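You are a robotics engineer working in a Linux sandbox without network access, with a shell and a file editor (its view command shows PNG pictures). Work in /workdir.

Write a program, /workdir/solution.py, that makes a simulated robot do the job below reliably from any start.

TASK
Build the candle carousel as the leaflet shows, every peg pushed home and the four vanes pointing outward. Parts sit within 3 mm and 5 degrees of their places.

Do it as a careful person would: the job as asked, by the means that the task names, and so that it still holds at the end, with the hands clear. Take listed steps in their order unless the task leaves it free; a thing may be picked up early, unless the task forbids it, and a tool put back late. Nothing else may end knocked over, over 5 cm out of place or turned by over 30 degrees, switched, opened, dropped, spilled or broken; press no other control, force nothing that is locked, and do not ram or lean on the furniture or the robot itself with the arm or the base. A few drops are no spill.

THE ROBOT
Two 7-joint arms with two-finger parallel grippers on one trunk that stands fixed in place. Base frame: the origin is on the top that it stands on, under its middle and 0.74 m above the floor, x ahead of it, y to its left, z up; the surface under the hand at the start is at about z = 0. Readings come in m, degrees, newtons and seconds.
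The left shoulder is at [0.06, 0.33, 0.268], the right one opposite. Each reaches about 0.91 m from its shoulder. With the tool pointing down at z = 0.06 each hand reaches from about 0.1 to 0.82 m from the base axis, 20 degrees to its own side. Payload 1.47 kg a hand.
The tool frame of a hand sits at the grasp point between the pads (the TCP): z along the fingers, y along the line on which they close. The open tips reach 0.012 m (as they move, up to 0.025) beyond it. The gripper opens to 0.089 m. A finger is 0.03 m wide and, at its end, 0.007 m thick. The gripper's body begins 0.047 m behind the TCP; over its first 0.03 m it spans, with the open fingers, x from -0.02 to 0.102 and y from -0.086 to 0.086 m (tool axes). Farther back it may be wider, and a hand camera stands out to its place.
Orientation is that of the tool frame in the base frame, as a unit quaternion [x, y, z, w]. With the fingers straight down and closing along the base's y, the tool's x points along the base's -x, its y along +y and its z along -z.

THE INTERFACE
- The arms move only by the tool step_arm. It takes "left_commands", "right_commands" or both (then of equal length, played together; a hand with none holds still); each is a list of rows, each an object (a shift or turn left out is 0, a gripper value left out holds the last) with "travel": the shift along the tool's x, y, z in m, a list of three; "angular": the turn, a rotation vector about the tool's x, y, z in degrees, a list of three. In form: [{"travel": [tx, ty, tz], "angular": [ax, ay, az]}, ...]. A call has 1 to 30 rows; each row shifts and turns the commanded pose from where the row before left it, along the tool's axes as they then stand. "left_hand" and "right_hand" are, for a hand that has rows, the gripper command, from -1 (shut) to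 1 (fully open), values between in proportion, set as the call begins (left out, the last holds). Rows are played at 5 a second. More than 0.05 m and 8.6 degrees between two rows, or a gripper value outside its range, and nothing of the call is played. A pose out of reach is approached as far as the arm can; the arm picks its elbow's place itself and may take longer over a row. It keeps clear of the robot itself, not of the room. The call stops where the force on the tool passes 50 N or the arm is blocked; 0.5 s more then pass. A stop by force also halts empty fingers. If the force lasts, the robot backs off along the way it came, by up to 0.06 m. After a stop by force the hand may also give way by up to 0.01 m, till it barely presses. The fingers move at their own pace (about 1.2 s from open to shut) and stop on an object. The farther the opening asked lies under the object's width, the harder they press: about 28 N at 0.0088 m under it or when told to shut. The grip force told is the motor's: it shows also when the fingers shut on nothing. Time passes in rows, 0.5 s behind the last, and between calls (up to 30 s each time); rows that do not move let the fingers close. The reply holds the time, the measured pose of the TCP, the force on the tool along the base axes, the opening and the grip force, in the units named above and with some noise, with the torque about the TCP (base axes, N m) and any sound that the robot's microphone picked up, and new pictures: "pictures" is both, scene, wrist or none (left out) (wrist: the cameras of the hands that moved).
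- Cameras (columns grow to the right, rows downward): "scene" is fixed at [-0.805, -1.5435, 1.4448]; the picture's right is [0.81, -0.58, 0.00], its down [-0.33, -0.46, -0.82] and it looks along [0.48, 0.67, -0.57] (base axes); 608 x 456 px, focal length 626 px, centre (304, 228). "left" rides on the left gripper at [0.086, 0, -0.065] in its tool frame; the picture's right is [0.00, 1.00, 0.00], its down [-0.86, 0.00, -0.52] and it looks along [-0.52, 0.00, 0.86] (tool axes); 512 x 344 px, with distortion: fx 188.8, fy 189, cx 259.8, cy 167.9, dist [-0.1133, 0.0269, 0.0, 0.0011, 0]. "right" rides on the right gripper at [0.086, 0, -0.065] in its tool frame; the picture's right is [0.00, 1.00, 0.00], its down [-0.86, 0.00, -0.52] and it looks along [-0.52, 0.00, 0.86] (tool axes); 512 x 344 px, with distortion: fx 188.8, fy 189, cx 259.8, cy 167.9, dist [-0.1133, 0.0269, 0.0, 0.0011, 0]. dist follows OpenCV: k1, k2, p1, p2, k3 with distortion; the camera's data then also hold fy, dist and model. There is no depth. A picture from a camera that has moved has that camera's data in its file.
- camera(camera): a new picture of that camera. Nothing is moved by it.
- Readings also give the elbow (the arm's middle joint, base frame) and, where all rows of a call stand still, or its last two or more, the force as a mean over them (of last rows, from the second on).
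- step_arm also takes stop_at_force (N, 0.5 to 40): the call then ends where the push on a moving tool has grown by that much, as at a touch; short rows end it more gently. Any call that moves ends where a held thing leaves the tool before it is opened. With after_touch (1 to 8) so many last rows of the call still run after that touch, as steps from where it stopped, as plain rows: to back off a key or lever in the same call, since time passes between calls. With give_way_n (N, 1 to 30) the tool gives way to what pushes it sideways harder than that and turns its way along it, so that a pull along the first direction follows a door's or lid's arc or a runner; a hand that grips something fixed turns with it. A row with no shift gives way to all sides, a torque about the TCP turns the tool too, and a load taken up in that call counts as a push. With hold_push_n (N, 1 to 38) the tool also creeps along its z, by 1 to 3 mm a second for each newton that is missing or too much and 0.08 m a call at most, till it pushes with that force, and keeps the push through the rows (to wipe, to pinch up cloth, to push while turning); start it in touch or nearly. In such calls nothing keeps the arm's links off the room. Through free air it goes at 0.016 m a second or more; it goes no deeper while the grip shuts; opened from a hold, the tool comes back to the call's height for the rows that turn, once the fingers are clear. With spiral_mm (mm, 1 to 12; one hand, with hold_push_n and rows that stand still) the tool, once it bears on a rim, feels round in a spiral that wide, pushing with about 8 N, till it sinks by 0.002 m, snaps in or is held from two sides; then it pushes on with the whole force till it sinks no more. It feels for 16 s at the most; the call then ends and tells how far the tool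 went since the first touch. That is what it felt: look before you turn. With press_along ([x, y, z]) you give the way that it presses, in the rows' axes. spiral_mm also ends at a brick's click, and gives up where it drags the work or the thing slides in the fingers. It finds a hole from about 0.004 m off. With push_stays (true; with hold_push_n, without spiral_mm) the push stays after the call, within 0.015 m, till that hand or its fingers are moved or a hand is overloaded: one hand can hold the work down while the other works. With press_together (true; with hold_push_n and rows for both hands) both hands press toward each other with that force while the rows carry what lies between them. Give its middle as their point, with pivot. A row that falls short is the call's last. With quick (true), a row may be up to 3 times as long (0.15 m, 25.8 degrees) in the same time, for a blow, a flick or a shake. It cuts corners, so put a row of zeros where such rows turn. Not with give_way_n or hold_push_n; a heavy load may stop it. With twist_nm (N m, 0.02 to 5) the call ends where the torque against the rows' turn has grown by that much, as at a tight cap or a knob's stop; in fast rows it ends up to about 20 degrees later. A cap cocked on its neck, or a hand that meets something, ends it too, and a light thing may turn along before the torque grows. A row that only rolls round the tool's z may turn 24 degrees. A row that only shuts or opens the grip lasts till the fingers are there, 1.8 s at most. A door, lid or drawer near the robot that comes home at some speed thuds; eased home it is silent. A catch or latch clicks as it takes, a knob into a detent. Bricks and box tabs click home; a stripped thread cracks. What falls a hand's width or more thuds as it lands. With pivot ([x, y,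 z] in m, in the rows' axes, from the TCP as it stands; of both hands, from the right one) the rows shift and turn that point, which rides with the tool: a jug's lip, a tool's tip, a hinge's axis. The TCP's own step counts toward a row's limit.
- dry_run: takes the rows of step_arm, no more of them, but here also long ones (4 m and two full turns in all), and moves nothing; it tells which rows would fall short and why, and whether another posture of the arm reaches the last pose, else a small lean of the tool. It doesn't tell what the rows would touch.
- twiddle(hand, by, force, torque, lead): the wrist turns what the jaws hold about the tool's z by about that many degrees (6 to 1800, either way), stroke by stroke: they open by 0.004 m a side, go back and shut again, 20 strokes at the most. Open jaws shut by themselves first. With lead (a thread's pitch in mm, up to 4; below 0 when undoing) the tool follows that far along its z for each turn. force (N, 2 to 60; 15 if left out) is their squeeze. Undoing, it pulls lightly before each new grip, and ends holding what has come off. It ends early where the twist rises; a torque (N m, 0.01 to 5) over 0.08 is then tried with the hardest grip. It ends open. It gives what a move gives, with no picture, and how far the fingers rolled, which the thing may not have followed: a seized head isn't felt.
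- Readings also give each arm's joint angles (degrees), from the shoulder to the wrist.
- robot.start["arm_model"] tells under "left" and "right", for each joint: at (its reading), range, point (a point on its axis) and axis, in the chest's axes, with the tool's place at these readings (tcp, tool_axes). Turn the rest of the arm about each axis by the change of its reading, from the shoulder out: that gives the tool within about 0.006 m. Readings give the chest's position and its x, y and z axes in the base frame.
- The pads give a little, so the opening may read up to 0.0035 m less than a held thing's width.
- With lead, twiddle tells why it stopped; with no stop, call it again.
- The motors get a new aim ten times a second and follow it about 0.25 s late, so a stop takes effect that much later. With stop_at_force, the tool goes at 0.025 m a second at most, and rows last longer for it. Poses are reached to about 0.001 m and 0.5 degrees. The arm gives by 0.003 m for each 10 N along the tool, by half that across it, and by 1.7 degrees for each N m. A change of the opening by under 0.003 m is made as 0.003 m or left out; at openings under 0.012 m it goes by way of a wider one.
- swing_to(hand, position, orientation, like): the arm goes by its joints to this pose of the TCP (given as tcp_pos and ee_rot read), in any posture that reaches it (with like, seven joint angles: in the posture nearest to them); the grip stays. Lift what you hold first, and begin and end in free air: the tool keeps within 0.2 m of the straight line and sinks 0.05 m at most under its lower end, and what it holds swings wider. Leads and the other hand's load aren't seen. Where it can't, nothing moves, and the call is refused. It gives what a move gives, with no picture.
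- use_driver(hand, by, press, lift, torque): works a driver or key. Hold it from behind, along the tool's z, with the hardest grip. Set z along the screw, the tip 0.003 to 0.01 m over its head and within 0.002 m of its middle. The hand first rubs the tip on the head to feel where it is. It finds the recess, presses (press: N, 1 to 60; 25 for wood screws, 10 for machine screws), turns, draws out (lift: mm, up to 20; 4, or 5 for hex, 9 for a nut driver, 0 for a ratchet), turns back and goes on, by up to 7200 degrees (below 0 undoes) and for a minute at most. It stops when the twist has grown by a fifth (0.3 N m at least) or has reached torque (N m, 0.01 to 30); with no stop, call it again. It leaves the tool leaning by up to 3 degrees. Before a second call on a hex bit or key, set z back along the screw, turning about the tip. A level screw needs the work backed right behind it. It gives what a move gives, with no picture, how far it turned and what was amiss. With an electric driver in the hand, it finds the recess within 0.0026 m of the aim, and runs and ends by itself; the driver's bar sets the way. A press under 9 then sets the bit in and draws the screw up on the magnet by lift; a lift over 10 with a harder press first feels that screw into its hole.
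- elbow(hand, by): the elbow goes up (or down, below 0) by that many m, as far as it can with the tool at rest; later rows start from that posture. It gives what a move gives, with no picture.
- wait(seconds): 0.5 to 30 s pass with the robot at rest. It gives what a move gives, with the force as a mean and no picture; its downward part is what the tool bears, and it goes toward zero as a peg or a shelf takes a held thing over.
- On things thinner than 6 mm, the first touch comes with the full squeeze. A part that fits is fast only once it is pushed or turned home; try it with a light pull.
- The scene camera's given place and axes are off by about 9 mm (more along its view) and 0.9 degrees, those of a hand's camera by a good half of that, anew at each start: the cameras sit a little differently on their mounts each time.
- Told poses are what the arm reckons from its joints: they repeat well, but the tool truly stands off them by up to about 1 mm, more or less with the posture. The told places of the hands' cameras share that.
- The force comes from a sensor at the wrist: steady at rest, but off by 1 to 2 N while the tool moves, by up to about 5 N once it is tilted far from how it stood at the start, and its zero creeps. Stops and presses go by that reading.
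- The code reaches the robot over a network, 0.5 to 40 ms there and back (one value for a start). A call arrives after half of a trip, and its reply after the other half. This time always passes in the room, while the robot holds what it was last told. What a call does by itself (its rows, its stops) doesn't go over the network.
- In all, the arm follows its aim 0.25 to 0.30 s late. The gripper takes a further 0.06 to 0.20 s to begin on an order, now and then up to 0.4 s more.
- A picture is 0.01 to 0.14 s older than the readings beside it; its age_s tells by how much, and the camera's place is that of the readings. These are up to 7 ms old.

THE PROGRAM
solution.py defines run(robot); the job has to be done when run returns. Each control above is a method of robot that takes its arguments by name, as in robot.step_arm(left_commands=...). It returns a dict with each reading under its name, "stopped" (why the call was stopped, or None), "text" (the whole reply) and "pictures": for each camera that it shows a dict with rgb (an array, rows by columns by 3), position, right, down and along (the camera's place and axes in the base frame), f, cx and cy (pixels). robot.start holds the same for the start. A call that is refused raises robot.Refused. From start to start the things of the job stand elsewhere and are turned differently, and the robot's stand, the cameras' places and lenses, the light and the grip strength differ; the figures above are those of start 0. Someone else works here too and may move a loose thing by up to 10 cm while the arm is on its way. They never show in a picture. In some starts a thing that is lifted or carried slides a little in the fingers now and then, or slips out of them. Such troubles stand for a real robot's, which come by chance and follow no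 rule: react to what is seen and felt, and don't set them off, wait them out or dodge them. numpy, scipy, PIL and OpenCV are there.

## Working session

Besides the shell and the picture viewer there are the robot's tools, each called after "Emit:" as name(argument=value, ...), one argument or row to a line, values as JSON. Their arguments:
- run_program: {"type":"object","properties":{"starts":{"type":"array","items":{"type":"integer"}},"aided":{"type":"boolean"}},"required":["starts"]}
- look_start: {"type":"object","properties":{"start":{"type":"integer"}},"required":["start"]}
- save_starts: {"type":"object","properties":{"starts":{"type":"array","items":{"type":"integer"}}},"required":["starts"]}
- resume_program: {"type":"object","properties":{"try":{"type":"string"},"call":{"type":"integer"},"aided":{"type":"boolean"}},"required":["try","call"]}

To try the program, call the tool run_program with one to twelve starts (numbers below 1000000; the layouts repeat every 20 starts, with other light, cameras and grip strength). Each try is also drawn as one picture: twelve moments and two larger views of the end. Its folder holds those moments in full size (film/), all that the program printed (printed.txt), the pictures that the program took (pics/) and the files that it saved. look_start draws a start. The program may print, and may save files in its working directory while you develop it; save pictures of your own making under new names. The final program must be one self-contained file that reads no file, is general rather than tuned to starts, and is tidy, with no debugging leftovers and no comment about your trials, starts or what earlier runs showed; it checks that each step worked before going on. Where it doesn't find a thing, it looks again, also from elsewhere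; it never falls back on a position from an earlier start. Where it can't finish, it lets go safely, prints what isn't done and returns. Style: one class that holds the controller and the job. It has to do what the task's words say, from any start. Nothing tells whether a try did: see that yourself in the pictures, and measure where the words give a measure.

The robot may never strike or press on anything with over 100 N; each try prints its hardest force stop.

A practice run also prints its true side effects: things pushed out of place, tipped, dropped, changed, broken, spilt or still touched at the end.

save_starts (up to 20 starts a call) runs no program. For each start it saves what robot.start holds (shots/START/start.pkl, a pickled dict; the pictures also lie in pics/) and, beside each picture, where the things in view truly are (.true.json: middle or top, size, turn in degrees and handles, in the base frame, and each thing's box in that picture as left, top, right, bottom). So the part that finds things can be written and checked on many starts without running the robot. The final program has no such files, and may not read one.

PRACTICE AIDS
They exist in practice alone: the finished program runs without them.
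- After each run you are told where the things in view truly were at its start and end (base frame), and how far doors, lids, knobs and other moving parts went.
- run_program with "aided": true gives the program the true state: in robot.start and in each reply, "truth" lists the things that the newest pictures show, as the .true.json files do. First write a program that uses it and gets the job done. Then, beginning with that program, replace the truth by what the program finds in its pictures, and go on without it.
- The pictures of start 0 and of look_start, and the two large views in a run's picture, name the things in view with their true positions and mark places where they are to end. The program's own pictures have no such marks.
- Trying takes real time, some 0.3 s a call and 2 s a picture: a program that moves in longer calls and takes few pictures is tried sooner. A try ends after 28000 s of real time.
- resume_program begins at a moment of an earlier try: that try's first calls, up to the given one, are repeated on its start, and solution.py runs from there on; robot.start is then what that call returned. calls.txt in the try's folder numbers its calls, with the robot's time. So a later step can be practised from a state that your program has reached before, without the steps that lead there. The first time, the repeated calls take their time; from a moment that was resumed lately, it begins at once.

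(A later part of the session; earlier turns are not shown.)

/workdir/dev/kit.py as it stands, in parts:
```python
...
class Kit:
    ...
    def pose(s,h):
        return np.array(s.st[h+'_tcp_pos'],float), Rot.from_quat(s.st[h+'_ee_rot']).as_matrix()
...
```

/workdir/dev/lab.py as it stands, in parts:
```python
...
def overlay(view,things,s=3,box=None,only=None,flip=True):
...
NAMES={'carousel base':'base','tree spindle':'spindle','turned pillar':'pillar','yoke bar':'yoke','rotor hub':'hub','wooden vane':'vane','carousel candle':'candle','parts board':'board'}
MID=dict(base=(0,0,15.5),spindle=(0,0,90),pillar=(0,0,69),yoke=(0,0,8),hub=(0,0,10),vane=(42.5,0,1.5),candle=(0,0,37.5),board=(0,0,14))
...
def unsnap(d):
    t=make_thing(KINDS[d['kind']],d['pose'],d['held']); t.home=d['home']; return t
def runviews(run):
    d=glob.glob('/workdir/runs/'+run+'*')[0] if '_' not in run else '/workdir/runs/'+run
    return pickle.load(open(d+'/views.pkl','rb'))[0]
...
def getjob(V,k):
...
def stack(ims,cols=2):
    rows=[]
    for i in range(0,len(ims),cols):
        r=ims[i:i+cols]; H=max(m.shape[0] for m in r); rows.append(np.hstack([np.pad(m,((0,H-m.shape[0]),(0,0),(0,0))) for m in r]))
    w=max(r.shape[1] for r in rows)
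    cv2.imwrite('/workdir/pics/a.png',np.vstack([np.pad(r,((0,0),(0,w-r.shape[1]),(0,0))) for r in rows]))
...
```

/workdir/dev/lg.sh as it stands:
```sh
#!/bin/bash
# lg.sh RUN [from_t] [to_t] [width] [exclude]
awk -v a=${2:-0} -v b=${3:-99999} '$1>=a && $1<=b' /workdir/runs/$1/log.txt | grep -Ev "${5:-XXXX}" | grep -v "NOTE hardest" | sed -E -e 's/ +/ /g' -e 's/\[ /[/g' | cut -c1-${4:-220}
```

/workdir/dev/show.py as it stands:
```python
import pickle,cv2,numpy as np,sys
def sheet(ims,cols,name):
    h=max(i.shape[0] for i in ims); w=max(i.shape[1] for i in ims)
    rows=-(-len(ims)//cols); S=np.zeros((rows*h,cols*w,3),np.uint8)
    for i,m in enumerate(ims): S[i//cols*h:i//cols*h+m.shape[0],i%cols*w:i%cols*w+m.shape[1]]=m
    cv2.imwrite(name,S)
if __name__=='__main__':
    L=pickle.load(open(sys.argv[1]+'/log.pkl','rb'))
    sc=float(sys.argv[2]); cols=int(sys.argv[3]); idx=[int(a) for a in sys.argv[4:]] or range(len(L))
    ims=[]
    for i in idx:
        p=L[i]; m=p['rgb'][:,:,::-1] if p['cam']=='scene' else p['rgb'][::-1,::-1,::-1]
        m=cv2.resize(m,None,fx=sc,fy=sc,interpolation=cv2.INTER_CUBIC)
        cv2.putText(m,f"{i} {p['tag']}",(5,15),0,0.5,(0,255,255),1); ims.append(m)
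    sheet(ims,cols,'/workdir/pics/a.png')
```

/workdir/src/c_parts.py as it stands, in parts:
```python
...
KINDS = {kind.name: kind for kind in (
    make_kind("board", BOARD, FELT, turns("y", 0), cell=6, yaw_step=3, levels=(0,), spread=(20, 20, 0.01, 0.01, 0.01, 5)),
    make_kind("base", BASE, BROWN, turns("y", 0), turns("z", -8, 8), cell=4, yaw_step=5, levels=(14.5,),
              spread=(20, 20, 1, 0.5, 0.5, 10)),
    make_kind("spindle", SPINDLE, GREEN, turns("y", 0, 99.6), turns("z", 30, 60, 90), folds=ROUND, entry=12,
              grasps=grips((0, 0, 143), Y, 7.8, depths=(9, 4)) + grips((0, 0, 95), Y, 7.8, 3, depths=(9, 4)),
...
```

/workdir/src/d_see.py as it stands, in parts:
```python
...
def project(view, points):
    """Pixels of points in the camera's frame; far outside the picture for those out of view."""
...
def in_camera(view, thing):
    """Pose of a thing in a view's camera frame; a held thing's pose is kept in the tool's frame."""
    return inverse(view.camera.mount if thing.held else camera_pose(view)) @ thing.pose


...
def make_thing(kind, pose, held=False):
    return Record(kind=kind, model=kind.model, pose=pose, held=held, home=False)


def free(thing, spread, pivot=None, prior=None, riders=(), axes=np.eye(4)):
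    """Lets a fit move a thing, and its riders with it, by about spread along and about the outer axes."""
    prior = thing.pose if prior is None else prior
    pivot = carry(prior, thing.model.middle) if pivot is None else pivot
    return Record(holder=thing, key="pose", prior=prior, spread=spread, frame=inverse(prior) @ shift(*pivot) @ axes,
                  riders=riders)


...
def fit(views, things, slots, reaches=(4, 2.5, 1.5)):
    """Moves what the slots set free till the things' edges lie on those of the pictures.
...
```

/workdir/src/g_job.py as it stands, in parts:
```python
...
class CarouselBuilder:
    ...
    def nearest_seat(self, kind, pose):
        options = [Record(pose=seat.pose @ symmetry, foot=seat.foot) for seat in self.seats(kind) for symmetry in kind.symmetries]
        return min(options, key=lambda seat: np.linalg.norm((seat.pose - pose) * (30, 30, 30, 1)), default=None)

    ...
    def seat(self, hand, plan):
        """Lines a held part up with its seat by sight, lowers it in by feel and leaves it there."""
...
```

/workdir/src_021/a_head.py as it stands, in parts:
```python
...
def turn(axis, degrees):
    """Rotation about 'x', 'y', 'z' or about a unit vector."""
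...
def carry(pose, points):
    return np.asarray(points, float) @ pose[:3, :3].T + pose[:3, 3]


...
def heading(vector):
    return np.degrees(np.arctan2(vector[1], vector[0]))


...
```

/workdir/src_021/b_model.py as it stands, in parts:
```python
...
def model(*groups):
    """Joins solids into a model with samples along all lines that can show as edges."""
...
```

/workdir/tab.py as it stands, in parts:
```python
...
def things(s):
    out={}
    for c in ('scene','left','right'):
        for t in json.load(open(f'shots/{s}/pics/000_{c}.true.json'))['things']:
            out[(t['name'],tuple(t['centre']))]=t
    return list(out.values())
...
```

```bash
cd /workdir/dev; for s in 202 212; do echo "#### $s"; grep -nE "!!|==|truing|STOP" ../runs/022_start$s/log.txt | tail -8 | cut -c1-200; done; ./lg.sh 022_start202 1100 9999 230 "look|dry" | tail -50
```

```text
#### 202
255: 947.0  77.1  == pick vane call 700
263: 979.0  78.8  == deliver left call 724
302:1067.2  92.5  == true call 779
305:1107.1  95.5  truing True
331:1161.1 107.5  == true call 830
334:1202.1 110.8  truing True
360:1246.1 123.0  == true call 878
361:1246.1 123.0  truing False
#### 212
148: 614.2  73.8  == pick candle call 425
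154: 648.1  77.2  == deliver left call 449
165: 685.1  79.2  == pick hub call 478
171: 720.3  83.4  == deliver right call 499
186: 775.5  86.6  == pick vane call 543
192: 804.4  89.4  == deliver right call 566
199: 824.0  92.1    !! take RuntimeError('the vane is not where it was')
210: 850.4  95.7  !! survey TypeError("can't multiply sequence by non-int of type 'numpy.bool'")
1102.2 95.5 took w 58.0 F [0.1 0.8 1.1]
1107.1 95.5 truing True
1107.1 95.5 survey
1161.1 107.5 mounts [3.9 -4.6 -2.4 -0.7 0.3 0.0] [2.2 -1.8 -3.7 -0.2 0.0 -0.2]
1161.1 107.5 board [341 25 14] yaw 0 tilt 0.0 err [0.8 -0.2 -0.0] true -90/0.0 sc 0.84 n 6109 c -1.00 
1161.1 107.5 base [295 -14 28] yaw -79 tilt 0.4 err [0.8 -0.2 0.2] true -77/0.0 sc 0.59 n 1629 c 0.80 
1161.1 107.5 spindle [295 -15 119] yaw -123 tilt 0.2 err [0.0 -0.7 0.9] true -122/0.0 sc 0.65 n 359 c 0.88 HOME
1161.1 107.5 pillar [283 34 99] yaw 116 tilt 0.2 err [0.4 -0.7 0.9] true 28/0.0 sc 0.26 n 135 c 0.96 HOME
1161.1 107.5 pillar [306 -63 99] yaw -64 tilt 0.3 err [1.0 -0.2 0.7] true -152/0.0 sc 0.27 n 164 c 0.97 HOME
1161.1 107.5 yoke [295 -15 162] yaw 103 tilt 0.1 err [0.9 -0.8 0.9] true -77/0.0 sc 0.35 n 611 c 0.94 HOME
1161.1 107.5 candle [336 40 67] yaw 71 tilt 0.1 err [0.7 0.1 1.1] true -17/0.0 sc 0.21 n 128 c 0.90 HOME
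1161.1 107.5 candle [234 16 67] yaw -139 tilt 0.6 err [0.1 -0.6 1.2] true 116/0.0 sc 0.37 n 151 c 0.92 HOME
1161.1 107.5 candle [254 -69 67] yaw -109 tilt 0.6 err [0.6 -0.7 0.8] true 163/0.0 sc 0.33 n 116 c 0.89 HOME
1161.1 107.5 candle [355 -46 67] yaw 41 tilt 0.5 err [0.4 -0.5 0.5] true -47/0.0 sc 0.44 n 123 c 0.90 HOME
1161.1 107.5 hub [295 -15 194] yaw -121 tilt 0.7 err [0.2 -1.2 1.0] true 149/1.0 sc 0.47 n 432 c 0.95 HOME
1161.1 107.5 vane [244 16 205] yaw 149 tilt 2.4 err [0.5 -0.5 1.5] true 149/2.0 sc 0.77 n 877 c 0.97 HOME
1161.1 107.5 vane [264 -67 205] yaw -121 tilt 2.3 err [1.1 -0.7 1.5] true -121/2.0 sc 0.79 n 603 c 0.94 HOME
1161.1 107.5 vane [347 -46 203] yaw -32 tilt 3.6 err [0.3 -0.0 1.3] true -31/3.0 sc 0.61 n 772 c 0.95 HOME
1161.1 107.5 vane [327 37 204] yaw 59 tilt 3.0 err [0.0 -0.9 0.8] true 59/3.0 sc 0.76 n 680 c 0.96 HOME
1161.1 107.5 == true call 830
1197.2 110.8 took w 58.0 F [0.0 -0.0 0.0]
1202.1 110.8 truing True
1202.1 110.8 survey
1246.1 123.0 mounts [3.9 -4.6 -2.4 -0.7 0.3 0.0] [2.2 -1.8 -3.7 -0.2 0.0 -0.2]
1246.1 123.0 board [341 25 14] yaw 0 tilt 0.0 err [0.9 0.0 -0.0] true -90/0.0 sc 0.83 n 5902 c -1.00 
1246.1 123.0 base [295 -14 28] yaw -79 tilt 0.2 err [0.8 -0.4 0.2] true -77/0.0 sc 0.58 n 1584 c 0.78 
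1246.1 123.0 spindle [295 -15 119] yaw -122 tilt 0.1 err [0.6 -0.5 1.0] true -122/0.0 sc 0.66 n 475 c 0.88 HOME
1246.1 123.0 pillar [283 34 99] yaw 116 tilt 0.4 err [0.3 -0.7 0.7] true 28/0.0 sc 0.74 n 148 c 0.96 HOME
1246.1 123.0 pillar [306 -63 99] yaw -64 tilt 0.1 err [0.8 -0.4 0.9] true -152/0.0 sc 0.68 n 172 c 0.97 HOME
1246.1 123.0 yoke [295 -15 162] yaw 103 tilt 0.2 err [0.8 -0.7 0.9] true -77/0.0 sc 0.75 n 540 c 0.94 HOME
1246.1 123.0 candle [336 40 67] yaw 71 tilt 0.3 err [0.8 -0.2 1.2] true -17/0.0 sc 0.83 n 84 c 0.90 HOME
1246.1 123.0 candle [234 16 67] yaw -139 tilt 0.3 err [0.1 -0.7 1.2] true 116/0.0 sc 0.81 n 90 c 0.92 HOME
1246.1 123.0 candle [254 -69 67] yaw -109 tilt 0.5 err [0.6 -0.7 1.2] true 163/0.0 sc 0.86 n 148 c 0.89 HOME
1246.1 123.0 candle [355 -46 67] yaw 41 tilt 0.8 err [0.3 -0.6 1.1] true -47/0.0 sc 0.80 n 95 c 0.90 HOME
1246.1 123.0 hub [294 -15 194] yaw -124 tilt 1.0 err [0.4 -0.7 0.8] true 145/0.0 sc 0.50 n 310 c 0.95 HOME
1246.1 123.0 vane [244 19 205] yaw 145 tilt 2.6 err [0.4 -0.6 1.7] true 145/2.0 sc 0.27 n 729 c 0.97 HOME
1246.1 123.0 vane [260 -65 204] yaw -125 tilt 2.7 err [0.3 0.0 0.8] true -125/3.0 sc 0.13 n 628 c 0.94 HOME
1246.1 123.0 vane [344 -49 204] yaw -35 tilt 3.1 err [0.3 0.1 0.9] true -35/3.0 sc 0.12 n 483 c 0.95 HOME
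1246.1 123.0 vane [329 35 204] yaw 55 tilt 2.3 err [-0.1 -1.3 1.2] true 55/2.0 sc 0.18 n 462 c 0.96 HOME
1246.1 123.0 == true call 878
1246.1 123.0 truing False
1265.0 123.0 end calls 881 views 102
```

```bash
cd /workdir/dev && ./lg.sh 022_start213 0 9999 200 "look |dry|feed|sight |load " | grep -E "!!|==|unconv|seated|STOP|NOTE|plan" | cut -c1-200 | tail -60
```

```text
 49.3 36.8 == pick spindle call 23
 107.6 38.1 == deliver left call 42
 139.0 39.6 seated spindle [282 19 119] yaw 82 tilt 0.4 err [-0.3 -0.6 0.9] true -39/0.0 sc 0.74 n 177 c 0.85
 139.0 39.6 == pick pillar call 68
 164.8 41.5 == deliver left call 86
 201.7 43.6 seated pillar [289 70 99] yaw 157 tilt 0.2 err [-0.0 -0.4 0.9] true 68/0.0 sc 0.64 n 81 c 0.97
 201.7 43.6 == pick pillar call 114
 231.6 45.1 == deliver left call 135
 270.3 47.5 seated pillar [274 -30 99] yaw -83 tilt 0.1 err [-0.9 0.4 0.9] true -172/0.0 sc 0.73 n 96 c 0.98
 270.3 47.5 == pick yoke call 164
 297.3 48.8 == deliver left call 184
 368.8 50.9 seated yoke [281 20 162] yaw 82 tilt 0.5 err [-0.8 1.4 0.9] true -98/0.0 sc 0.72 n 184 c 0.95
 368.8 50.9 == pick candle call 244
 405.8 58.3 == deliver left call 268
 448.7 60.5 !! seat RuntimeError('the candle is not home')
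 495.4 69.5 == pick candle call 321
 536.1 73.1 == deliver left call 341
 570.6 74.8 !! seat RuntimeError('the candle is not home')
 622.6 84.8 == pick candle call 392
 662.1 87.2 == deliver left call 414
 699.2 89.0 !! seat RuntimeError('the candle is not home')
 745.7 99.7 == pick candle call 465
 788.1 101.7 == deliver right call 486
 830.6 104.2 seated candle [326 -31 66] yaw 52 tilt 0.5 err [-1.6 -0.9 0.3] true -42/0.0 sc 0.78 n 49 c 0.89
 830.6 104.2 == pick candle call 516
 860.9 105.9 == deliver left call 537
 903.8 108.7 !! seat RuntimeError('the candle is not home')
 952.2 119.1 == pick candle call 591
 992.3 120.2 == deliver right call 609
1023.0 122.2 seated candle [236 71 66] yaw 82 tilt 0.2 err [-0.2 0.8 0.4] true -12/0.0 sc 0.81 n 47 c 0.91
1023.0 122.2 == pick hub call 635
1042.9 124.6 !! take RuntimeError('the hub is not where it was')
1089.2 134.1 unconvincing hub [282 18 194] yaw -50 tilt 1.0 err [-138.2 -94.4 172.2] true 14/0.0 sc 0.07 n 942 c 0.12
1089.2 138.4 == pick hub call 673
1135.1 142.8 == deliver left call 722
1190.9 145.0 seated hub [281 20 194] yaw -143 tilt 0.3 err [-1.0 -0.1 1.3] true -143/0.0 sc 0.80 n 243 c 0.97
1190.9 145.0 == pick vane call 766
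1220.9 152.4 !! take RuntimeError('the fingers closed to 0.0 mm on the vane')
```

```bash
cd /workdir/dev && ./lg.sh 022_start202 1000 1108 200 "look|dry|pillar|candle" | cut -c1-260; echo; ./lg.sh 022_start213 368 580 330 "dry|pillar|vane|yoke|spindle \[|hub|board"
```

```text
1017.4 81.0 feed True [5:-0.1,0.0] (0.4,-0.6,-0.5|-0.1,-0.0,2.7) (0.7,0.0,-0.6|-0.4,-0.1,4.9) (0.8,0.1,-0.5|-0.4,-0.1,3.2)
1023.4 81.6 sight base [294 -15 28] yaw -76 tilt 0.1 err [0.5 -1.2 0.1] true -77/0.0 sc 0.64 n 157 c 0.88 ; spindle [295 -15 119] yaw -123 tilt 0.3 err [0.6 -0.8 0.6] true -122/0.0 sc 0.75 n 38 c 0.88
1023.4 81.7 seated vane [323 39 203] yaw 62 tilt 3.3 err [-0.5 -1.2 1.4] true 62/3.0 sc 0.83 n 87 c 0.96
1023.4 81.7 survey
1067.2 92.5 mounts [3.9 -4.6 -2.4 -0.7 0.3 0.0] [2.2 -1.8 -3.7 -0.2 0.0 -0.2]
1067.2 92.5 board [341 25 14] yaw 0 tilt 0.0 err [1.0 -0.0 -0.0] true -90/0.0 sc 0.83 n 6037 c -1.00 
1067.2 92.5 base [295 -14 28] yaw -76 tilt 0.2 err [0.7 -0.4 0.1] true -77/0.0 sc 0.62 n 1666 c 0.79 
1067.2 92.5 spindle [295 -14 119] yaw -122 tilt 0.3 err [1.1 -0.5 0.6] true -122/0.0 sc 0.73 n 502 c 0.88 HOME
1067.2 92.5 yoke [295 -15 162] yaw 103 tilt 0.1 err [0.9 -0.8 0.9] true -77/0.0 sc 0.75 n 537 c 0.94 HOME
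1067.2 92.5 hub [295 -14 194] yaw -118 tilt 0.1 err [0.1 -0.4 0.9] true 152/1.0 sc 0.55 n 326 c 0.95 HOME
1067.2 92.5 vane [242 14 204] yaw 152 tilt 2.6 err [0.6 -0.8 1.2] true 152/2.0 sc 0.78 n 734 c 0.97 HOME
1067.2 92.5 vane [267 -68 205] yaw -118 tilt 2.0 err [0.6 -1.0 0.7] true -118/2.0 sc 0.79 n 590 c 0.94 HOME
1067.2 92.5 vane [349 -43 204] yaw -28 tilt 2.7 err [0.7 0.2 1.0] true -28/3.0 sc 0.77 n 490 c 0.95 HOME
1067.2 92.5 vane [324 39 203] yaw 62 tilt 3.1 err [-0.1 -0.9 1.5] true 62/3.0 sc 0.77 n 493 c 0.96 HOME
1067.2 92.5 == true call 779
1102.2 95.5 took w 58.0 F [0.1 0.8 1.1]
1107.1 95.5 truing True
1107.1 95.5 survey

 368.8 50.4 look 27 left [282 21 242] yaw 83 tilt 1
 368.8 50.9 == pick candle call 244
 392.8 57.6 look 28 left [278 188 142] yaw -90 tilt 16
 401.8 57.7 took w 13.9 F [-0.7 0.9 0.6]
 405.8 57.8 look 29 left [279 167 145] yaw -90 tilt 16
 405.8 58.3 load candle [280 164 112] yaw -0 tilt 3.5 err [-0.3 -0.9 2.0] true -90/0.0 sc 0.73 n 53 c 0.86 moved [-0.2 0.1 -1.4 -0.4 3.9 0.1]
 405.8 58.3 == deliver left call 268
 407.1 58.4 look 30 left [279 167 145] yaw -90 tilt 16
 407.1 58.8 load candle [280 164 112] yaw -0 tilt 3.5 err [-0.3 -0.9 2.0] true -90/0.0 sc 0.74 n 52 c 0.86 moved [0.0 -0.0 -0.1 -0.0 0.0 0.0]
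 407.1 59.1 seat [219 -16 100] yaw 7 tilt 19 cost -0.5
 421.6 59.5 look 31 left [218 -16 127] yaw 7 tilt 19
 421.6 59.9 load candle [223 -15 94] yaw 97 tilt 0.3 err [-0.1 0.6 2.7] true 7/4.0 sc 0.76 n 50 c 0.81 moved [0.1 0.0 0.1 0.0 0.1 -0.0]
 442.7 60.1 feed True [0:-0.3,-0.0] (0.1,0.1,13.7|0.7,-0.0,1.4) (0.4,0.1,13.3|1.9,-0.7,3.0) (0.2,0.2,6.9|1.4,-0.1,0.4) (0.3,0.4,1.0|-0.2,-0.3,2.5) (0.3,0.4,1.0|-0.3,-1.3,5.5) (0.3,0.0,1.0|-0.3,0.2,1.0)
 448.7 60.2 look 32 left [200 -18 157] yaw 7 tilt 19
 448.7 60.5 !! seat RuntimeError('the candle is not home')
 451.6 60.5 survey
 455.8 60.6 look 33 left [247 106 270] yaw 45 tilt 15
 460.2 60.7 look 34 left [253 197 270] yaw 135 tilt 15
 464.4 60.8 look 35 left [325 63 269] yaw -145 tilt 15
 468.4 60.9 look 36 left [253 199 271] yaw -70 tilt 15
 480.9 61.1 look 37 right [246 -108 269] yaw -45 tilt 15
 485.3 61.2 look 38 right [253 -198 270] yaw -135 tilt 15
 490.4 61.3 look 39 right [325 -63 270] yaw 145 tilt 15
 495.4 61.4 look 40 right [252 -198 270] yaw 70 tilt 15
 495.4 69.5 mounts [2.9 1.8 0.9 -0.1 0.7 0.2] [0.6 1.7 3.4 0.4 -0.3 -0.2]
 495.4 69.5 base [282 20 29] yaw -98 tilt 0.1 err [-0.2 -0.3 0.6] true -98/0.0 sc 0.62 n 2149 c 0.84 
 495.4 69.5 candle [280 210 50] yaw -0 tilt 0.5 err [-0.1 0.4 0.1] true -90/0.0 sc 0.75 n 96 c 0.86 
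 495.4 69.5 candle [280 256 50] yaw -0 tilt 0.1 err [-0.1 0.5 -0.1] true -90/0.0 sc 0.71 n 67 c 0.84 
 495.4 69.5 candle [280 300 50] yaw -0 tilt 0.5 err [-0.0 0.4 -0.3] true -90/0.0 sc 0.75 n 88 c 0.82 
 495.4 69.5 candle [224 -16 69] yaw 97 tilt 0.2 err [-1.0 -0.5 2.9] true 7/0.0 sc 0.80 n 49 c 0.87 HOME
 495.4 69.5 == pick candle call 321
 524.3 72.7 look 41 left [289 195 143] yaw 120 tilt 15
 531.8 72.8 took w 13.9 F [-0.7 0.5 1.4]
 536.1 72.9 look 42 left [281 208 145] yaw 120 tilt 14
 536.1 73.1 load candle [280 210 111] yaw -0 tilt 3.1 err [-1.5 0.5 2.2] true -90/0.0 sc 0.66 n 49 c 0.77 moved [-0.2 0.2 -1.1 -0.2 2.3 0.0]
 536.1 73.1 == deliver left call 341
 537.1 73.2 look 43 left [281 208 145] yaw 120 tilt 14
 537.1 73.4 load candle [280 210 111] yaw -0 tilt 3.2 err [-1.5 0.4 2.2] true -90/0.0 sc 0.66 n 49 c 0.78 moved [0.1 0.0 0.0 -0.0 0.0 0.0]
 537.1 73.5 seat [344 57 101] yaw -173 tilt 17 cost 0.5
 544.8 73.7 look 44 left [344 58 127] yaw -173 tilt 17
 544.8 74.1 load candle [340 57 93] yaw 67 tilt 0.4 err [-0.8 -0.1 2.2] true -23/3.0 sc 0.71 n 48 c 0.79 moved [0.1 0.0 0.0 -0.0 0.1 0.0]
 564.9 74.4 feed True [0:-0.2,0.4] (0.2,0.5,13.8|1.0,0.3,2.0) (0.1,0.5,13.8|1.5,0.0,2.3) (0.2,0.5,11.7|1.5,-0.1,0.1) (0.0,0.3,8.9|0.8,1.3,0.4) (0.0,0.2,1.2|-0.6,0.7,2.8) (0.1,0.1,1.2|-1.2,1.4,5.3) (0.1,0.1,1.2|-0.6,0.8,3.1)
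 570.6 74.5 look 45 left [361 58 158] yaw -173 tilt 17
 570.6 74.8 !! seat RuntimeError('the candle is not home')
 573.6 74.8 survey
```

```bash
cd /workdir/dev && timeout 200 python3 - <<'E'
from lab import *
V=runviews('022_start213'); ims=[]
for k in (29,32,42,45):
    j,h,v=getjob(V,k)
    s=V[k+1]['state']
    L=[unsnap(s['hands'][V[k]['hand']]['load'])] if h.load else []
    th=j.things if L else [unsnap(x) for x in s['things']]
    t=(L or th[-1:])[0]
    px=project(v,carry(in_camera(v,t),t.model.points)); c=px.mean(0); box=(int(c[0]-50),max(int(c[1]-50),0),int(c[0]+50),int(c[1]+50))
    ims+= [overlay(v,[],4,box),overlay(v,th+L,4,box)]
stack(ims,4)
E
```

```text
(no output)
```

View /workdir/pics/a.png

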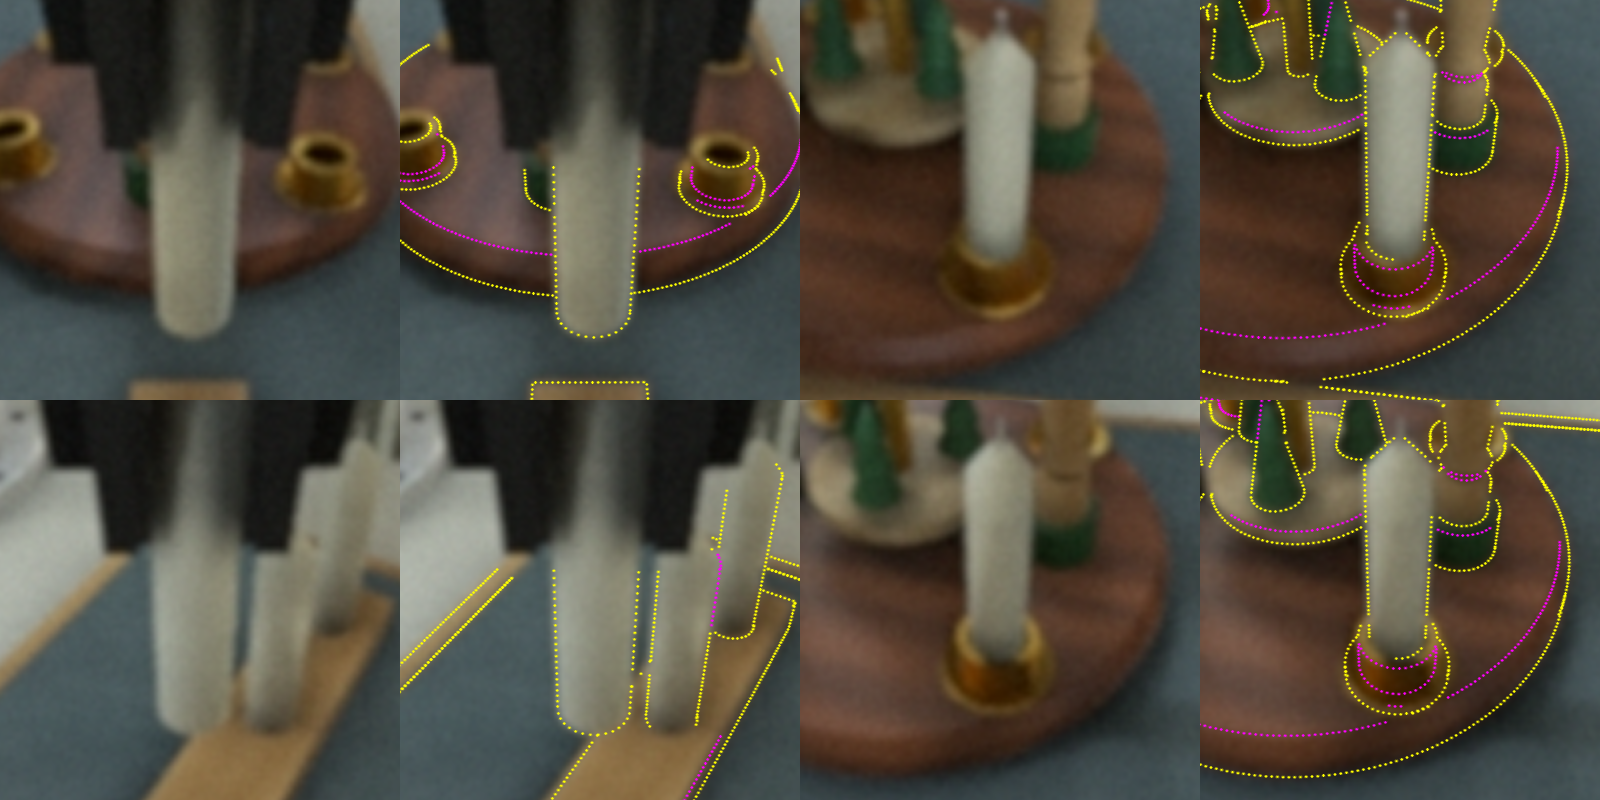

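```bash
cd /workdir/dev && cat > g1.py <<'E'
# bias of held and seated parts against the truth, by the gamma used for edge positions
from lab import *
import lab,re
runs=sys.argv[2:]; kind=sys.argv[1]
for run in runs:
    V=runviews(run); out={g:[[],[],[]] for g in (1,1.6,2.2)}
    for k,d in enumerate(V[:-1]):
        s=d['state']; h=s['hands'][d['hand']]; prev=V[k-1]['state']['hands'][d['hand']] if k else h
        held=h['load'] and h['load']['kind']==kind
        left=not h['load'] and prev['load'] and prev['load']['kind']==kind and V[k-1]['hand']==d['hand'] and s['things'][-1]['kind']==kind
        if not(held or left): continue
        j,hand,v=getjob(V,k); im=v.image; TR=[x for x in d['truth'] or [] if NAMES.get(x['name'])==kind]
        if not TR: continue
        for g in out:
            v.image=im**g/ (0.5**(g-1)*g) if g!=1 else im
            if held:
                t=make_thing(KINDS[kind],hand.gripped,True); site=carry(hand.gripped,hand.site); dw=turn("y", heading(-hand.pose[2, 2::-2]))
                fit([v], j.things+[t],[free(t,(0.8,0.5,6,1,6,1),site,hand.gripped,axes=dw)],(7,4,2.5,1.5)); pose=hand.pose@t.pose
            else:
                t=j.things[-1]; seat=j.nearest_seat(t.kind,t.pose); t.pose=seat.pose
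                fit([v], j.things, [free(t, (1, 1, 5, 4, 4, 10), seat.foot, seat.pose)], (8, 5, 3, 2, 1.5)); pose=t.pose
            c=carry(pose,MID[kind]); e=min((c-1000*np.array(x['centre']) for x in TR),key=np.linalg.norm)
            if np.linalg.norm(e)<8: out[g][0 if held else 1].append(e[2]); out[g][2].append(t.score)
    print(run,' | '.join('g%.1f held %.1f±%.1f seated %.1f±%.1f sc %.2f'%(g,np.mean(a),np.std(a),np.mean(b),np.std(b),np.mean(c)) for g,(a,b,c) in out.items()),flush=True)
E
(timeout 500 python3 g1.py candle 022_start213 022_start200 022_start202 022_start209 022_start212 &  timeout 500 python3 g1.py candle 022_start204 022_start217 022_start203 022_start208 022_start216; wait) 2>&1 | sort
```

```text
022_start200 g1.0 held 1.7±0.5 seated 1.8±0.2 sc 0.82 | g1.6 held 1.7±0.4 seated 1.3±0.2 sc 0.83 | g2.2 held 1.7±0.5 seated 0.8±0.3 sc 0.83
022_start202 g1.0 held 1.3±0.5 seated 1.5±0.4 sc 0.78 | g1.6 held 1.3±0.5 seated 0.5±0.4 sc 0.81 | g2.2 held 1.3±0.6 seated 0.1±0.4 sc 0.81
022_start203 g1.0 held 1.7±0.5 seated 2.3±0.1 sc 0.78 | g1.6 held 1.7±0.5 seated 1.3±0.1 sc 0.81 | g2.2 held 1.7±0.5 seated 0.7±0.1 sc 0.81
022_start204 g1.0 held 0.9±0.7 seated 0.5±0.3 sc 0.81 | g1.6 held 1.0±0.6 seated -0.1±0.3 sc 0.82 | g2.2 held 1.1±0.7 seated -0.3±0.4 sc 0.81
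022_start208 g1.0 held 1.6±0.4 seated 2.9±0.5 sc 0.71 | g1.6 held 1.4±0.4 seated 1.4±0.5 sc 0.74 | g2.2 held 1.2±0.3 seated 0.6±0.5 sc 0.74
022_start209 g1.0 held 1.2±0.5 seated 2.4±0.6 sc 0.79 | g1.6 held 1.2±0.4 seated 1.3±0.4 sc 0.82 | g2.2 held 1.2±0.4 seated 0.5±0.3 sc 0.82
022_start212 g1.0 held 1.3±0.8 seated 2.2±0.4 sc 0.77 | g1.6 held 1.1±0.7 seated 1.4±0.4 sc 0.79 | g2.2 held 0.9±0.7 seated 0.7±0.4 sc 0.79
022_start213 g1.0 held 2.0±0.6 seated 3.0±0.8 sc 0.74 | g1.6 held 2.0±0.5 seated 1.6±0.6 sc 0.78 | g2.2 held 2.0±0.5 seated 0.6±0.4 sc 0.77
022_start216 g1.0 held 1.2±0.6 seated 1.7±0.5 sc 0.76 | g1.6 held 1.1±0.5 seated 0.7±0.6 sc 0.78 | g2.2 held 1.1±0.6 seated 0.2±0.4 sc 0.79
022_start217 g1.0 held 1.2±0.8 seated 1.9±0.1 sc 0.76 | g1.6 held 1.3±0.5 seated 0.9±0.2 sc 0.77 | g2.2 held 1.2±0.6 seated 0.7±0.2 sc 0.78
```

```bash
cd /workdir/dev && echo 213; ./lg.sh 022_start213 1190 1225 260 "dry"; echo 208; ./lg.sh 022_start208 0 9999 260 "dry" | grep -B8 -A1 '!!'; echo 204;  ./lg.sh 022_start204 0 9999 260 "dry" | grep -B14 -A1 '!!'; echo 212;  ./lg.sh 022_start212 775 830 260 "dry"
```

```text
213
1190.9 144.4 look 104 left [281 21 270] yaw 82 tilt 1
1190.9 144.8 sight base [281 20 28] yaw -98 tilt 0.1 err [-1.0 -0.4 0.3] true -98/0.0 sc 0.52 n 262 c 0.81 ; spindle [281 20 119] yaw 83 tilt 0.3 err [-1.0 -0.0 0.8] true -39/0.0 sc 0.74 n 34 c 0.85
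1190.9 145.0 seated hub [281 20 194] yaw -143 tilt 0.3 err [-1.0 -0.1 1.3] true -143/0.0 sc 0.80 n 243 c 0.97
1190.9 145.0 == pick vane call 766
1211.3 152.0 look 105 right [317 -113 126] yaw -163 tilt 9
1220.9 152.4 !! take RuntimeError('the fingers closed to 0.0 mm on the vane')
208
 716.8 79.0 sight base [324 24 29] yaw -90 tilt 0.1 err [-0.7 -1.1 0.8] true -90/0.0 sc 0.61 n 253 c 0.88 ; spindle [325 24 119] yaw -16 tilt 0.2 err [-1.4 -1.3 1.3] true -16/0.0 sc 0.78 n 107 c 0.86
 736.7 79.0 feed True [2:-0.1,-0.1]
 761.1 79.1 feed True [3:0.0,0.1] (0.2,-0.1,1.2|0.6,0.3,2.5) (0.4,0.1,1.2|0.4,0.3,4.5) (0.3,0.1,1.2|0.6,0.4,3.1)
 766.9 79.2 look 56 right [324 25 269] yaw -135 tilt 1
 766.9 79.5 sight base [324 24 29] yaw -90 tilt 0.1 err [-0.7 -1.2 0.7] true -90/0.0 sc 0.64 n 246 c 0.88 ; spindle [324 23 119] yaw -16 tilt 0.5 err [-0.7 -2.1 1.2] true -16/0.0 sc 0.80 n 96 c 0.86
 766.9 79.8 seated hub [324 23 195] yaw -133 tilt 0.4 err [-0.6 -1.3 1.5] true 137/0.0 sc 0.87 n 211 c 0.96
 766.9 79.8 == pick vane call 526
 783.0 80.3 look 57 right [325 -176 117] yaw -90 tilt 3
 794.1 80.7 !! take RuntimeError('the fingers closed to 0.0 mm on the vane')
 797.3 80.7 residual [2.2 0.0]
204
 774.1 78.9 seated hub [325 23 194] yaw 44 tilt 0.2 err [0.0 -1.7 0.8] true 135/0.0 sc 0.90 n 230 c 0.96
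 774.1 78.9 == pick vane call 532
 787.4 81.0 residual [2.0 0.1]
 792.5 81.1 look 53 right [380 -101 102] yaw -178 tilt 26
 801.7 81.4 took w 12.5 F [-0.1 -0.4 -0.4]
 806.0 81.5 look 54 right [360 -117 108] yaw -178 tilt 25
 806.0 81.8 load vane [338 -122 84] yaw -173 tilt 76.7 err [-0.9 -2.0 1.0] true -174/79.0 sc 0.74 n 81 c 0.91 moved [-0.1 0.1 -0.4 -0.1 -0.2 -0.6]
 806.0 81.8 == deliver right call 557
 807.1 81.9 look 55 right [360 -117 108] yaw -178 tilt 25
 807.1 82.1 load vane [338 -122 84] yaw -173 tilt 76.7 err [-0.9 -2.1 1.0] true -174/79.0 sc 0.74 n 81 c 0.91 moved [0.0 -0.0 0.0 0.0 0.0 0.0]
 807.1 83.2 meeting ('[400 0 330] yaw 124 tilt 46', '[373 58 355] yaw 150 tilt 46', 'cost 11.1 50.0')
 815.9 83.3 look 56 right [401 -2 331] yaw 124 tilt 46
 815.9 83.5 load vane [390 27 318] yaw 123 tilt 94.9 err [-0.8 -2.3 0.1] true 123/97.0 sc 0.79 n 91 c 0.96 moved [-0.0 -0.0 -0.0 -0.1 0.0 0.1]
 825.0 83.8 look 57 left [355 96 398] yaw 150 tilt 46
 825.0 84.6 !! take RuntimeError('the vane is not where it was')
 825.0 84.6 survey
212
 775.5 86.0 look 53 right [325 23 275] yaw -135 tilt 1
 775.5 86.4 sight base [325 24 28] yaw -90 tilt 0.1 err [0.1 -1.1 0.2] true -90/0.0 sc 0.62 n 230 c 0.89 ; spindle [325 24 119] yaw -90 tilt 0.3 err [-0.5 -1.3 0.7] true 150/0.0 sc 0.76 n 87 c 0.85
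 775.5 86.6 seated hub [325 23 194] yaw -135 tilt 0.3 err [-0.1 -0.8 1.1] true 135/1.0 sc 0.89 n 217 c 0.96
 775.5 86.6 == pick vane call 543
 792.5 88.7 look 54 right [367 -98 102] yaw 176 tilt 26
 800.4 89.1 took w 12.0 F [0.7 0.3 -0.5]
 804.4 89.2 look 55 right [346 -113 109] yaw 177 tilt 25
 804.4 89.4 load vane [324 -115 85] yaw -179 tilt 76.7 err [-0.3 -0.4 1.4] true -179/76.0 sc 0.72 n 76 c 0.94 moved [-0.5 0.2 -0.5 -0.1 -0.1 -0.3]
 804.4 89.4 == deliver right call 566
 805.5 89.5 look 56 right [346 -113 109] yaw 177 tilt 25
 805.5 89.7 load vane [324 -115 85] yaw -179 tilt 76.7 err [-0.2 -0.4 1.3] true -179/76.0 sc 0.72 n 77 c 0.94 moved [0.0 -0.0 0.0 0.0 0.0 0.0]
 805.5 90.8 meeting ('[400 0 330] yaw 124 tilt 46', '[373 58 355] yaw 150 tilt 46', 'cost 11.2 50.0')
 815.0 90.9 look 57 right [400 -1 330] yaw 124 tilt 46
 815.0 91.1 load vane [390 28 318] yaw 122 tilt 94.9 err [0.1 -1.4 1.7] true 123/94.0 sc 0.79 n 84 c 0.97 moved [-0.1 0.0 0.1 0.0 0.1 0.2]
 824.0 91.4 look 58 left [355 97 397] yaw 150 tilt 46
 824.0 92.1 !! take RuntimeError('the vane is not where it was')
 824.0 92.1 survey
```

```bash
cd /workdir/dev && ./lg.sh 022_start217 900 9999 250 "dry|^[0-9. ]+(pillar|candle|yoke|spindle|hub|base|board|mounts)|tilt 15$|sight|feed" | tail -90
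```

```text
1216.6 142.2 seen candle [299 -139 67] yaw 26 tilt 0.1 err [0.0 -1.4 1.0] true -63/0.0 sc 0.84 n 72 c 0.83
1216.6 142.5 seen hub [250 -92 194] yaw -50 tilt 1.8 err [-0.3 -1.0 0.8] true 40/1.0 sc 0.86 n 509 c 0.94
1216.6 142.7 seen vane [210 -46 204] yaw 130 tilt 3.1 err [-0.0 -1.1 1.0] true 130/3.0 sc 0.85 n 423 c 0.97
1216.6 143.0 seen vane [203 -131 204] yaw -140 tilt 3.2 err [0.3 -1.3 2.0] true -140/3.0 sc 0.83 n 315 c 0.97
1216.6 143.1 unconvincing vane [214 -253 27] yaw -90 tilt 3.7 err [29.2 29.5 3.4] true 121/77.0 sc 0.08 n 194 c 0.19
1216.6 143.3 unconvincing vane [275 -254 27] yaw -89 tilt 3.7 err [90.4 29.4 3.4] true 121/77.0 sc 0.05 n 241 c 0.14
1216.6 143.4 unconvincing vane [334 -254 27] yaw -90 tilt 3.8 err [-81.6 -22.6 3.4] true 82/6.0 sc 0.06 n 274 c 0.16
1216.6 143.5 unconvincing vane [395 -253 27] yaw -90 tilt 4.7 err [-20.8 -22.5 2.8] true 82/6.0 sc 0.12 n 281 c 0.21
1216.6 143.9 unconvincing vane [288 -139 204] yaw -51 tilt 4.3 err [84.9 -9.4 1.8] true -140/3.0 sc 0.09 n 373 c 0.21
1216.6 144.3 unconvincing vane [296 -52 206] yaw 40 tilt 1.4 err [86.4 -7.2 2.7] true 130/3.0 sc 0.08 n 516 c 0.11
1216.6 149.7 seen vane [416 -232 25] yaw 82 tilt 6.2 err [-0.2 -1.1 0.6] true 82/6.0 sc 0.75 n 254 c 0.95
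1216.6 149.7 vane [184 -284 24] yaw 121 tilt 75.2 err [-0.5 -1.2 0.2] true 121/77.0 sc 0.71 n 267 c 0.84 
1216.6 149.7 vane [210 -46 204] yaw 130 tilt 3.1 err [-0.0 -1.1 1.0] true 130/3.0 sc 0.85 n 484 c 0.96 HOME
1216.6 149.7 vane [203 -131 204] yaw -140 tilt 3.2 err [0.3 -1.3 2.0] true -140/3.0 sc 0.81 n 326 c 0.96 HOME
1216.6 149.7 vane [416 -232 25] yaw 82 tilt 6.2 err [-0.2 -1.1 0.6] true 82/6.0 sc 0.75 n 254 c 0.95 
1216.6 149.7 == pick vane call 795
1254.2 151.7 look 92 right [228 -247 96] yaw 121 tilt 43
1262.3 152.0 took w 2.4 F [0.6 0.9 0.5]
1266.7 152.1 look 93 right [192 -261 112] yaw 122 tilt 44
1266.7 152.4 load vane [185 -283 85] yaw 121 tilt 73.6 err [0.6 -0.4 1.1] true 121/76.0 sc 0.75 n 124 c 0.95 moved [-0.1 0.1 -0.1 -0.1 -0.0 0.2]
1266.7 152.4 == deliver right call 819
1267.8 152.5 look 94 right [192 -261 112] yaw 122 tilt 44
1267.8 152.7 load vane [184 -283 85] yaw 121 tilt 73.6 err [0.5 -0.4 1.1] true 121/76.0 sc 0.75 n 124 c 0.95 moved [0.0 0.0 -0.0 -0.0 0.0 -0.0]
1267.8 153.3 meeting ('[400 0 330] yaw 36 tilt 60', '[349 18 296] yaw 20 tilt 60', 'cost 25.6 31.2')
1277.9 153.5 look 95 right [401 -1 330] yaw 36 tilt 61
1277.9 153.7 load vane [385 16 303] yaw 35 tilt 68.5 err [0.1 -1.1 1.7] true 35/70.0 sc 0.73 n 129 c 0.98 moved [0.1 0.1 0.1 0.0 -0.0 0.1]
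1289.3 153.9 look 96 left [299 51 315] yaw 35 tilt 69
1297.6 154.3 took w 11.9 F [-0.4 -0.9 -0.4]
1309.7 154.3 residual [2.3 0.3]
1310.7 154.3 == deliver left call 850
1311.5 154.4 look 97 left [344 19 293] yaw 35 tilt 69
1311.5 154.6 load vane [385 18 302] yaw 35 tilt 69.3 err [-0.9 0.1 0.6] true 35/70.0 sc 0.74 n 42 c 0.94 moved [-0.0 0.2 -0.2 -0.1 -0.3 0.2]
1311.5 154.6 seat [270 -74 233] yaw 41 tilt 2 cost 2.3
1317.2 154.8 look 98 left [270 -74 259] yaw 41 tilt 2
1317.2 155.0 load vane [295 -53 233] yaw 40 tilt 1.8 err [0.1 0.2 0.7] true 41/3.0 sc 0.77 n 36 c 0.98 moved [-0.1 -0.1 -0.2 0.0 0.1 -0.0]
1349.6 155.6 look 99 left [266 -74 292] yaw 41 tilt 2
1349.6 156.3 seated vane [295 -52 205] yaw 40 tilt 2.2 err [-1.1 -0.5 1.5] true 40/3.0 sc 0.83 n 106 c 0.97
1349.6 156.3 == pick vane call 881
1368.2 157.3 look 100 right [397 -255 114] yaw 82 tilt 13
1379.8 157.7 !! take RuntimeError('the fingers closed to 0.0 mm on the vane')
1383.2 157.7 survey
1444.1 161.1 seen base [250 -92 29] yaw -94 tilt 0.2 err [-0.0 -1.0 0.7] true -94/0.0 sc 0.66 n 1692 c 0.78
1444.1 161.1 seen base [250 -92 29] yaw -94 tilt 0.2 err [-0.0 -1.0 0.7] true -94/0.0 sc 0.66 n 1692 c 0.78
1444.1 166.1 seen spindle [249 -92 119] yaw -19 tilt 0.3 err [-0.5 -1.1 0.7] true -139/0.0 sc 0.73 n 337 c 0.77
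1444.1 166.5 seen pillar [254 -42 99] yaw 116 tilt 0.3 err [-0.3 -1.2 0.7] true 26/0.0 sc 0.75 n 195 c 0.92
1444.1 166.8 seen pillar [246 -142 99] yaw -64 tilt 0.1 err [-0.6 -1.2 1.1] true -151/0.0 sc 0.71 n 104 c 0.72
1444.1 167.2 seen yoke [250 -92 162] yaw -94 tilt 0.3 err [-0.0 -1.4 1.1] true -94/0.0 sc 0.79 n 344 c 0.88
1444.1 167.4 seen candle [195 -132 68] yaw -64 tilt 0.5 err [-0.3 -1.1 1.6] true -155/0.0 sc 0.75 n 102 c 0.79
1444.1 167.6 seen candle [305 -52 67] yaw 86 tilt 0.2 err [0.2 -1.4 1.4] true -4/0.0 sc 0.78 n 110 c 0.78
1444.1 167.8 seen candle [201 -45 67] yaw -140 tilt 0.4 err [-0.4 -1.2 1.0] true 131/0.0 sc 0.87 n 107 c 0.85
1444.1 168.0 seen candle [299 -140 67] yaw 26 tilt 0.4 err [-0.1 -2.4 1.1] true -63/0.0 sc 0.70 n 122 c 0.75
1444.1 168.3 seen hub [250 -92 194] yaw -52 tilt 1.3 err [0.0 -0.8 0.8] true 40/1.0 sc 0.76 n 296 c 0.90
1444.1 168.5 seen vane [210 -45 204] yaw 130 tilt 3.4 err [-0.6 -1.5 1.7] true 130/3.0 sc 0.85 n 555 c 0.97
1444.1 168.6 seen vane [203 -131 204] yaw -140 tilt 2.8 err [-0.1 -0.7 1.3] true -140/3.0 sc 0.81 n 268 c 0.97
1444.1 168.8 seen vane [422 -231 24] yaw 75 tilt 10.8 err [-1.5 -0.8 3.8] true 74/11.0 sc 0.64 n 215 c 0.96
1444.1 169.0 seen vane [296 -53 204] yaw 40 tilt 2.5 err [-0.2 -0.9 1.3] true 40/3.0 sc 0.86 n 499 c 0.98
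1444.1 169.1 vane [210 -45 204] yaw 130 tilt 3.4 err [-0.6 -1.5 1.7] true 130/3.0 sc 0.83 n 681 c 0.96 HOME
1444.1 169.1 vane [203 -131 204] yaw -140 tilt 2.8 err [-0.1 -0.7 1.3] true -140/3.0 sc 0.80 n 270 c 0.96 HOME
1444.1 169.1 vane [422 -231 24] yaw 75 tilt 10.8 err [-1.5 -0.8 3.8] true 74/11.0 sc 0.75 n 254 c 0.95 
1444.1 169.1 vane [296 -53 204] yaw 40 tilt 2.5 err [-0.2 -0.9 1.3] true 40/3.0 sc 0.84 n 574 c 0.97 HOME
1444.1 169.1 == pick vane call 930
1475.3 170.5 look 109 left [399 -243 114] yaw 75 tilt 17
1483.8 170.9 NOTE stopped in row 1 (left hand): the held thing left the tool; the commanded pose is now the measured one
1483.8 170.9 STOP call 948 left_tcp_pos=[0.409, -0.254, 0.061] left_ee_rot=[-0.604, 0.779, -0.166, -0.012] left_ft_force=[-0.2, -0.8, -0.7] left_moment=[0.06, -0.06, 0.03] left_gripper_width=0.0 left_joint angles=[66.5, 41.1, -8.3, 94.1, 8.8, 26.3, -
1483.8 170.9 !! take RuntimeError('the left arm: stopped in row 1 (left hand): the held thing left the tool; the commanded pose is now the measured one')
1489.0 170.9 survey
1533.7 174.4 seen base [250 -92 28] yaw -94 tilt 0.0 err [-0.2 -1.1 0.2] true -94/0.0 sc 0.64 n 1620 c 0.81
1533.7 174.4 seen base [250 -92 28] yaw -94 tilt 0.0 err [-0.2 -1.1 0.2] true -94/0.0 sc 0.64 n 1620 c 0.81
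1533.7 179.9 seen spindle [250 -92 119] yaw -19 tilt 0.2 err [-0.3 -0.9 0.6] true -139/0.0 sc 0.72 n 374 c 0.74
1533.7 180.3 seen pillar [253 -42 99] yaw 116 tilt 0.2 err [-0.6 -1.3 0.7] true 26/0.0 sc 0.75 n 194 c 0.94
1533.7 180.6 seen pillar [246 -142 99] yaw -64 tilt 0.1 err [-0.6 -1.1 1.0] true -151/0.0 sc 0.71 n 99 c 0.83
1533.7 181.0 seen yoke [250 -92 162] yaw -94 tilt 0.2 err [-0.2 -1.4 1.0] true -94/0.0 sc 0.85 n 352 c 0.91
1533.7 181.2 seen candle [194 -132 68] yaw -64 tilt 0.4 err [-0.5 -0.9 1.8] true -155/0.0 sc 0.76 n 127 c 0.75
1533.7 181.4 seen candle [305 -52 68] yaw 86 tilt 0.2 err [0.1 -1.3 1.5] true -4/0.0 sc 0.88 n 97 c 0.82
1533.7 181.6 seen candle [201 -45 67] yaw -140 tilt 0.7 err [-0.4 -0.8 1.2] true 131/0.0 sc 0.80 n 99 c 0.79
1533.7 181.8 seen candle [299 -139 67] yaw 26 tilt 0.2 err [-0.0 -1.4 1.1] true -63/0.0 sc 0.84 n 71 c 0.82
1533.7 182.2 seen hub [250 -92 194] yaw -51 tilt 1.3 err [-0.2 -0.7 0.8] true 40/1.0 sc 0.78 n 341 c 0.90
1533.7 182.5 seen vane [210 -45 204] yaw 130 tilt 3.5 err [0.2 -1.4 1.5] true 130/3.0 sc 0.84 n 426 c 0.98
1533.7 182.7 seen vane [203 -131 204] yaw -140 tilt 2.9 err [-0.1 -0.6 1.4] true -140/3.0 sc 0.85 n 325 c 0.97
1533.7 182.8 seen vane [426 -231 22] yaw 74 tilt 10.5 err [-1.2 -0.4 2.6] true 73/13.0 sc 0.70 n 247 c 0.92
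1533.7 183.1 seen vane [296 -53 204] yaw 40 tilt 2.5 err [-0.2 -0.7 1.2] true 40/3.0 sc 0.86 n 550 c 0.97
1533.7 183.1 vane [210 -45 204] yaw 130 tilt 3.5 err [0.2 -1.4 1.5] true 130/3.0 sc 0.84 n 489 c 0.96 HOME
1533.7 183.1 vane [203 -131 204] yaw -140 tilt 2.9 err [-0.1 -0.6 1.4] true -140/3.0 sc 0.83 n 333 c 0.96 HOME
1533.7 183.1 vane [426 -231 22] yaw 74 tilt 10.5 err [-1.2 -0.4 2.6] true 73/13.0 sc 0.75 n 254 c 0.95 
1533.7 183.1 vane [296 -53 204] yaw 40 tilt 2.5 err [-0.2 -0.7 1.2] true 40/3.0 sc 0.84 n 614 c 0.97 HOME
1533.7 183.1 == pick vane call 972
1566.5 184.7 look 118 right [407 -245 112] yaw 74 tilt 13
1577.6 185.1 residual [2.6 0.2]
1577.6 185.1 !! take RuntimeError('the fingers closed to 0.0 mm on the vane')
1589.0 185.1 end calls 998 views 119
```

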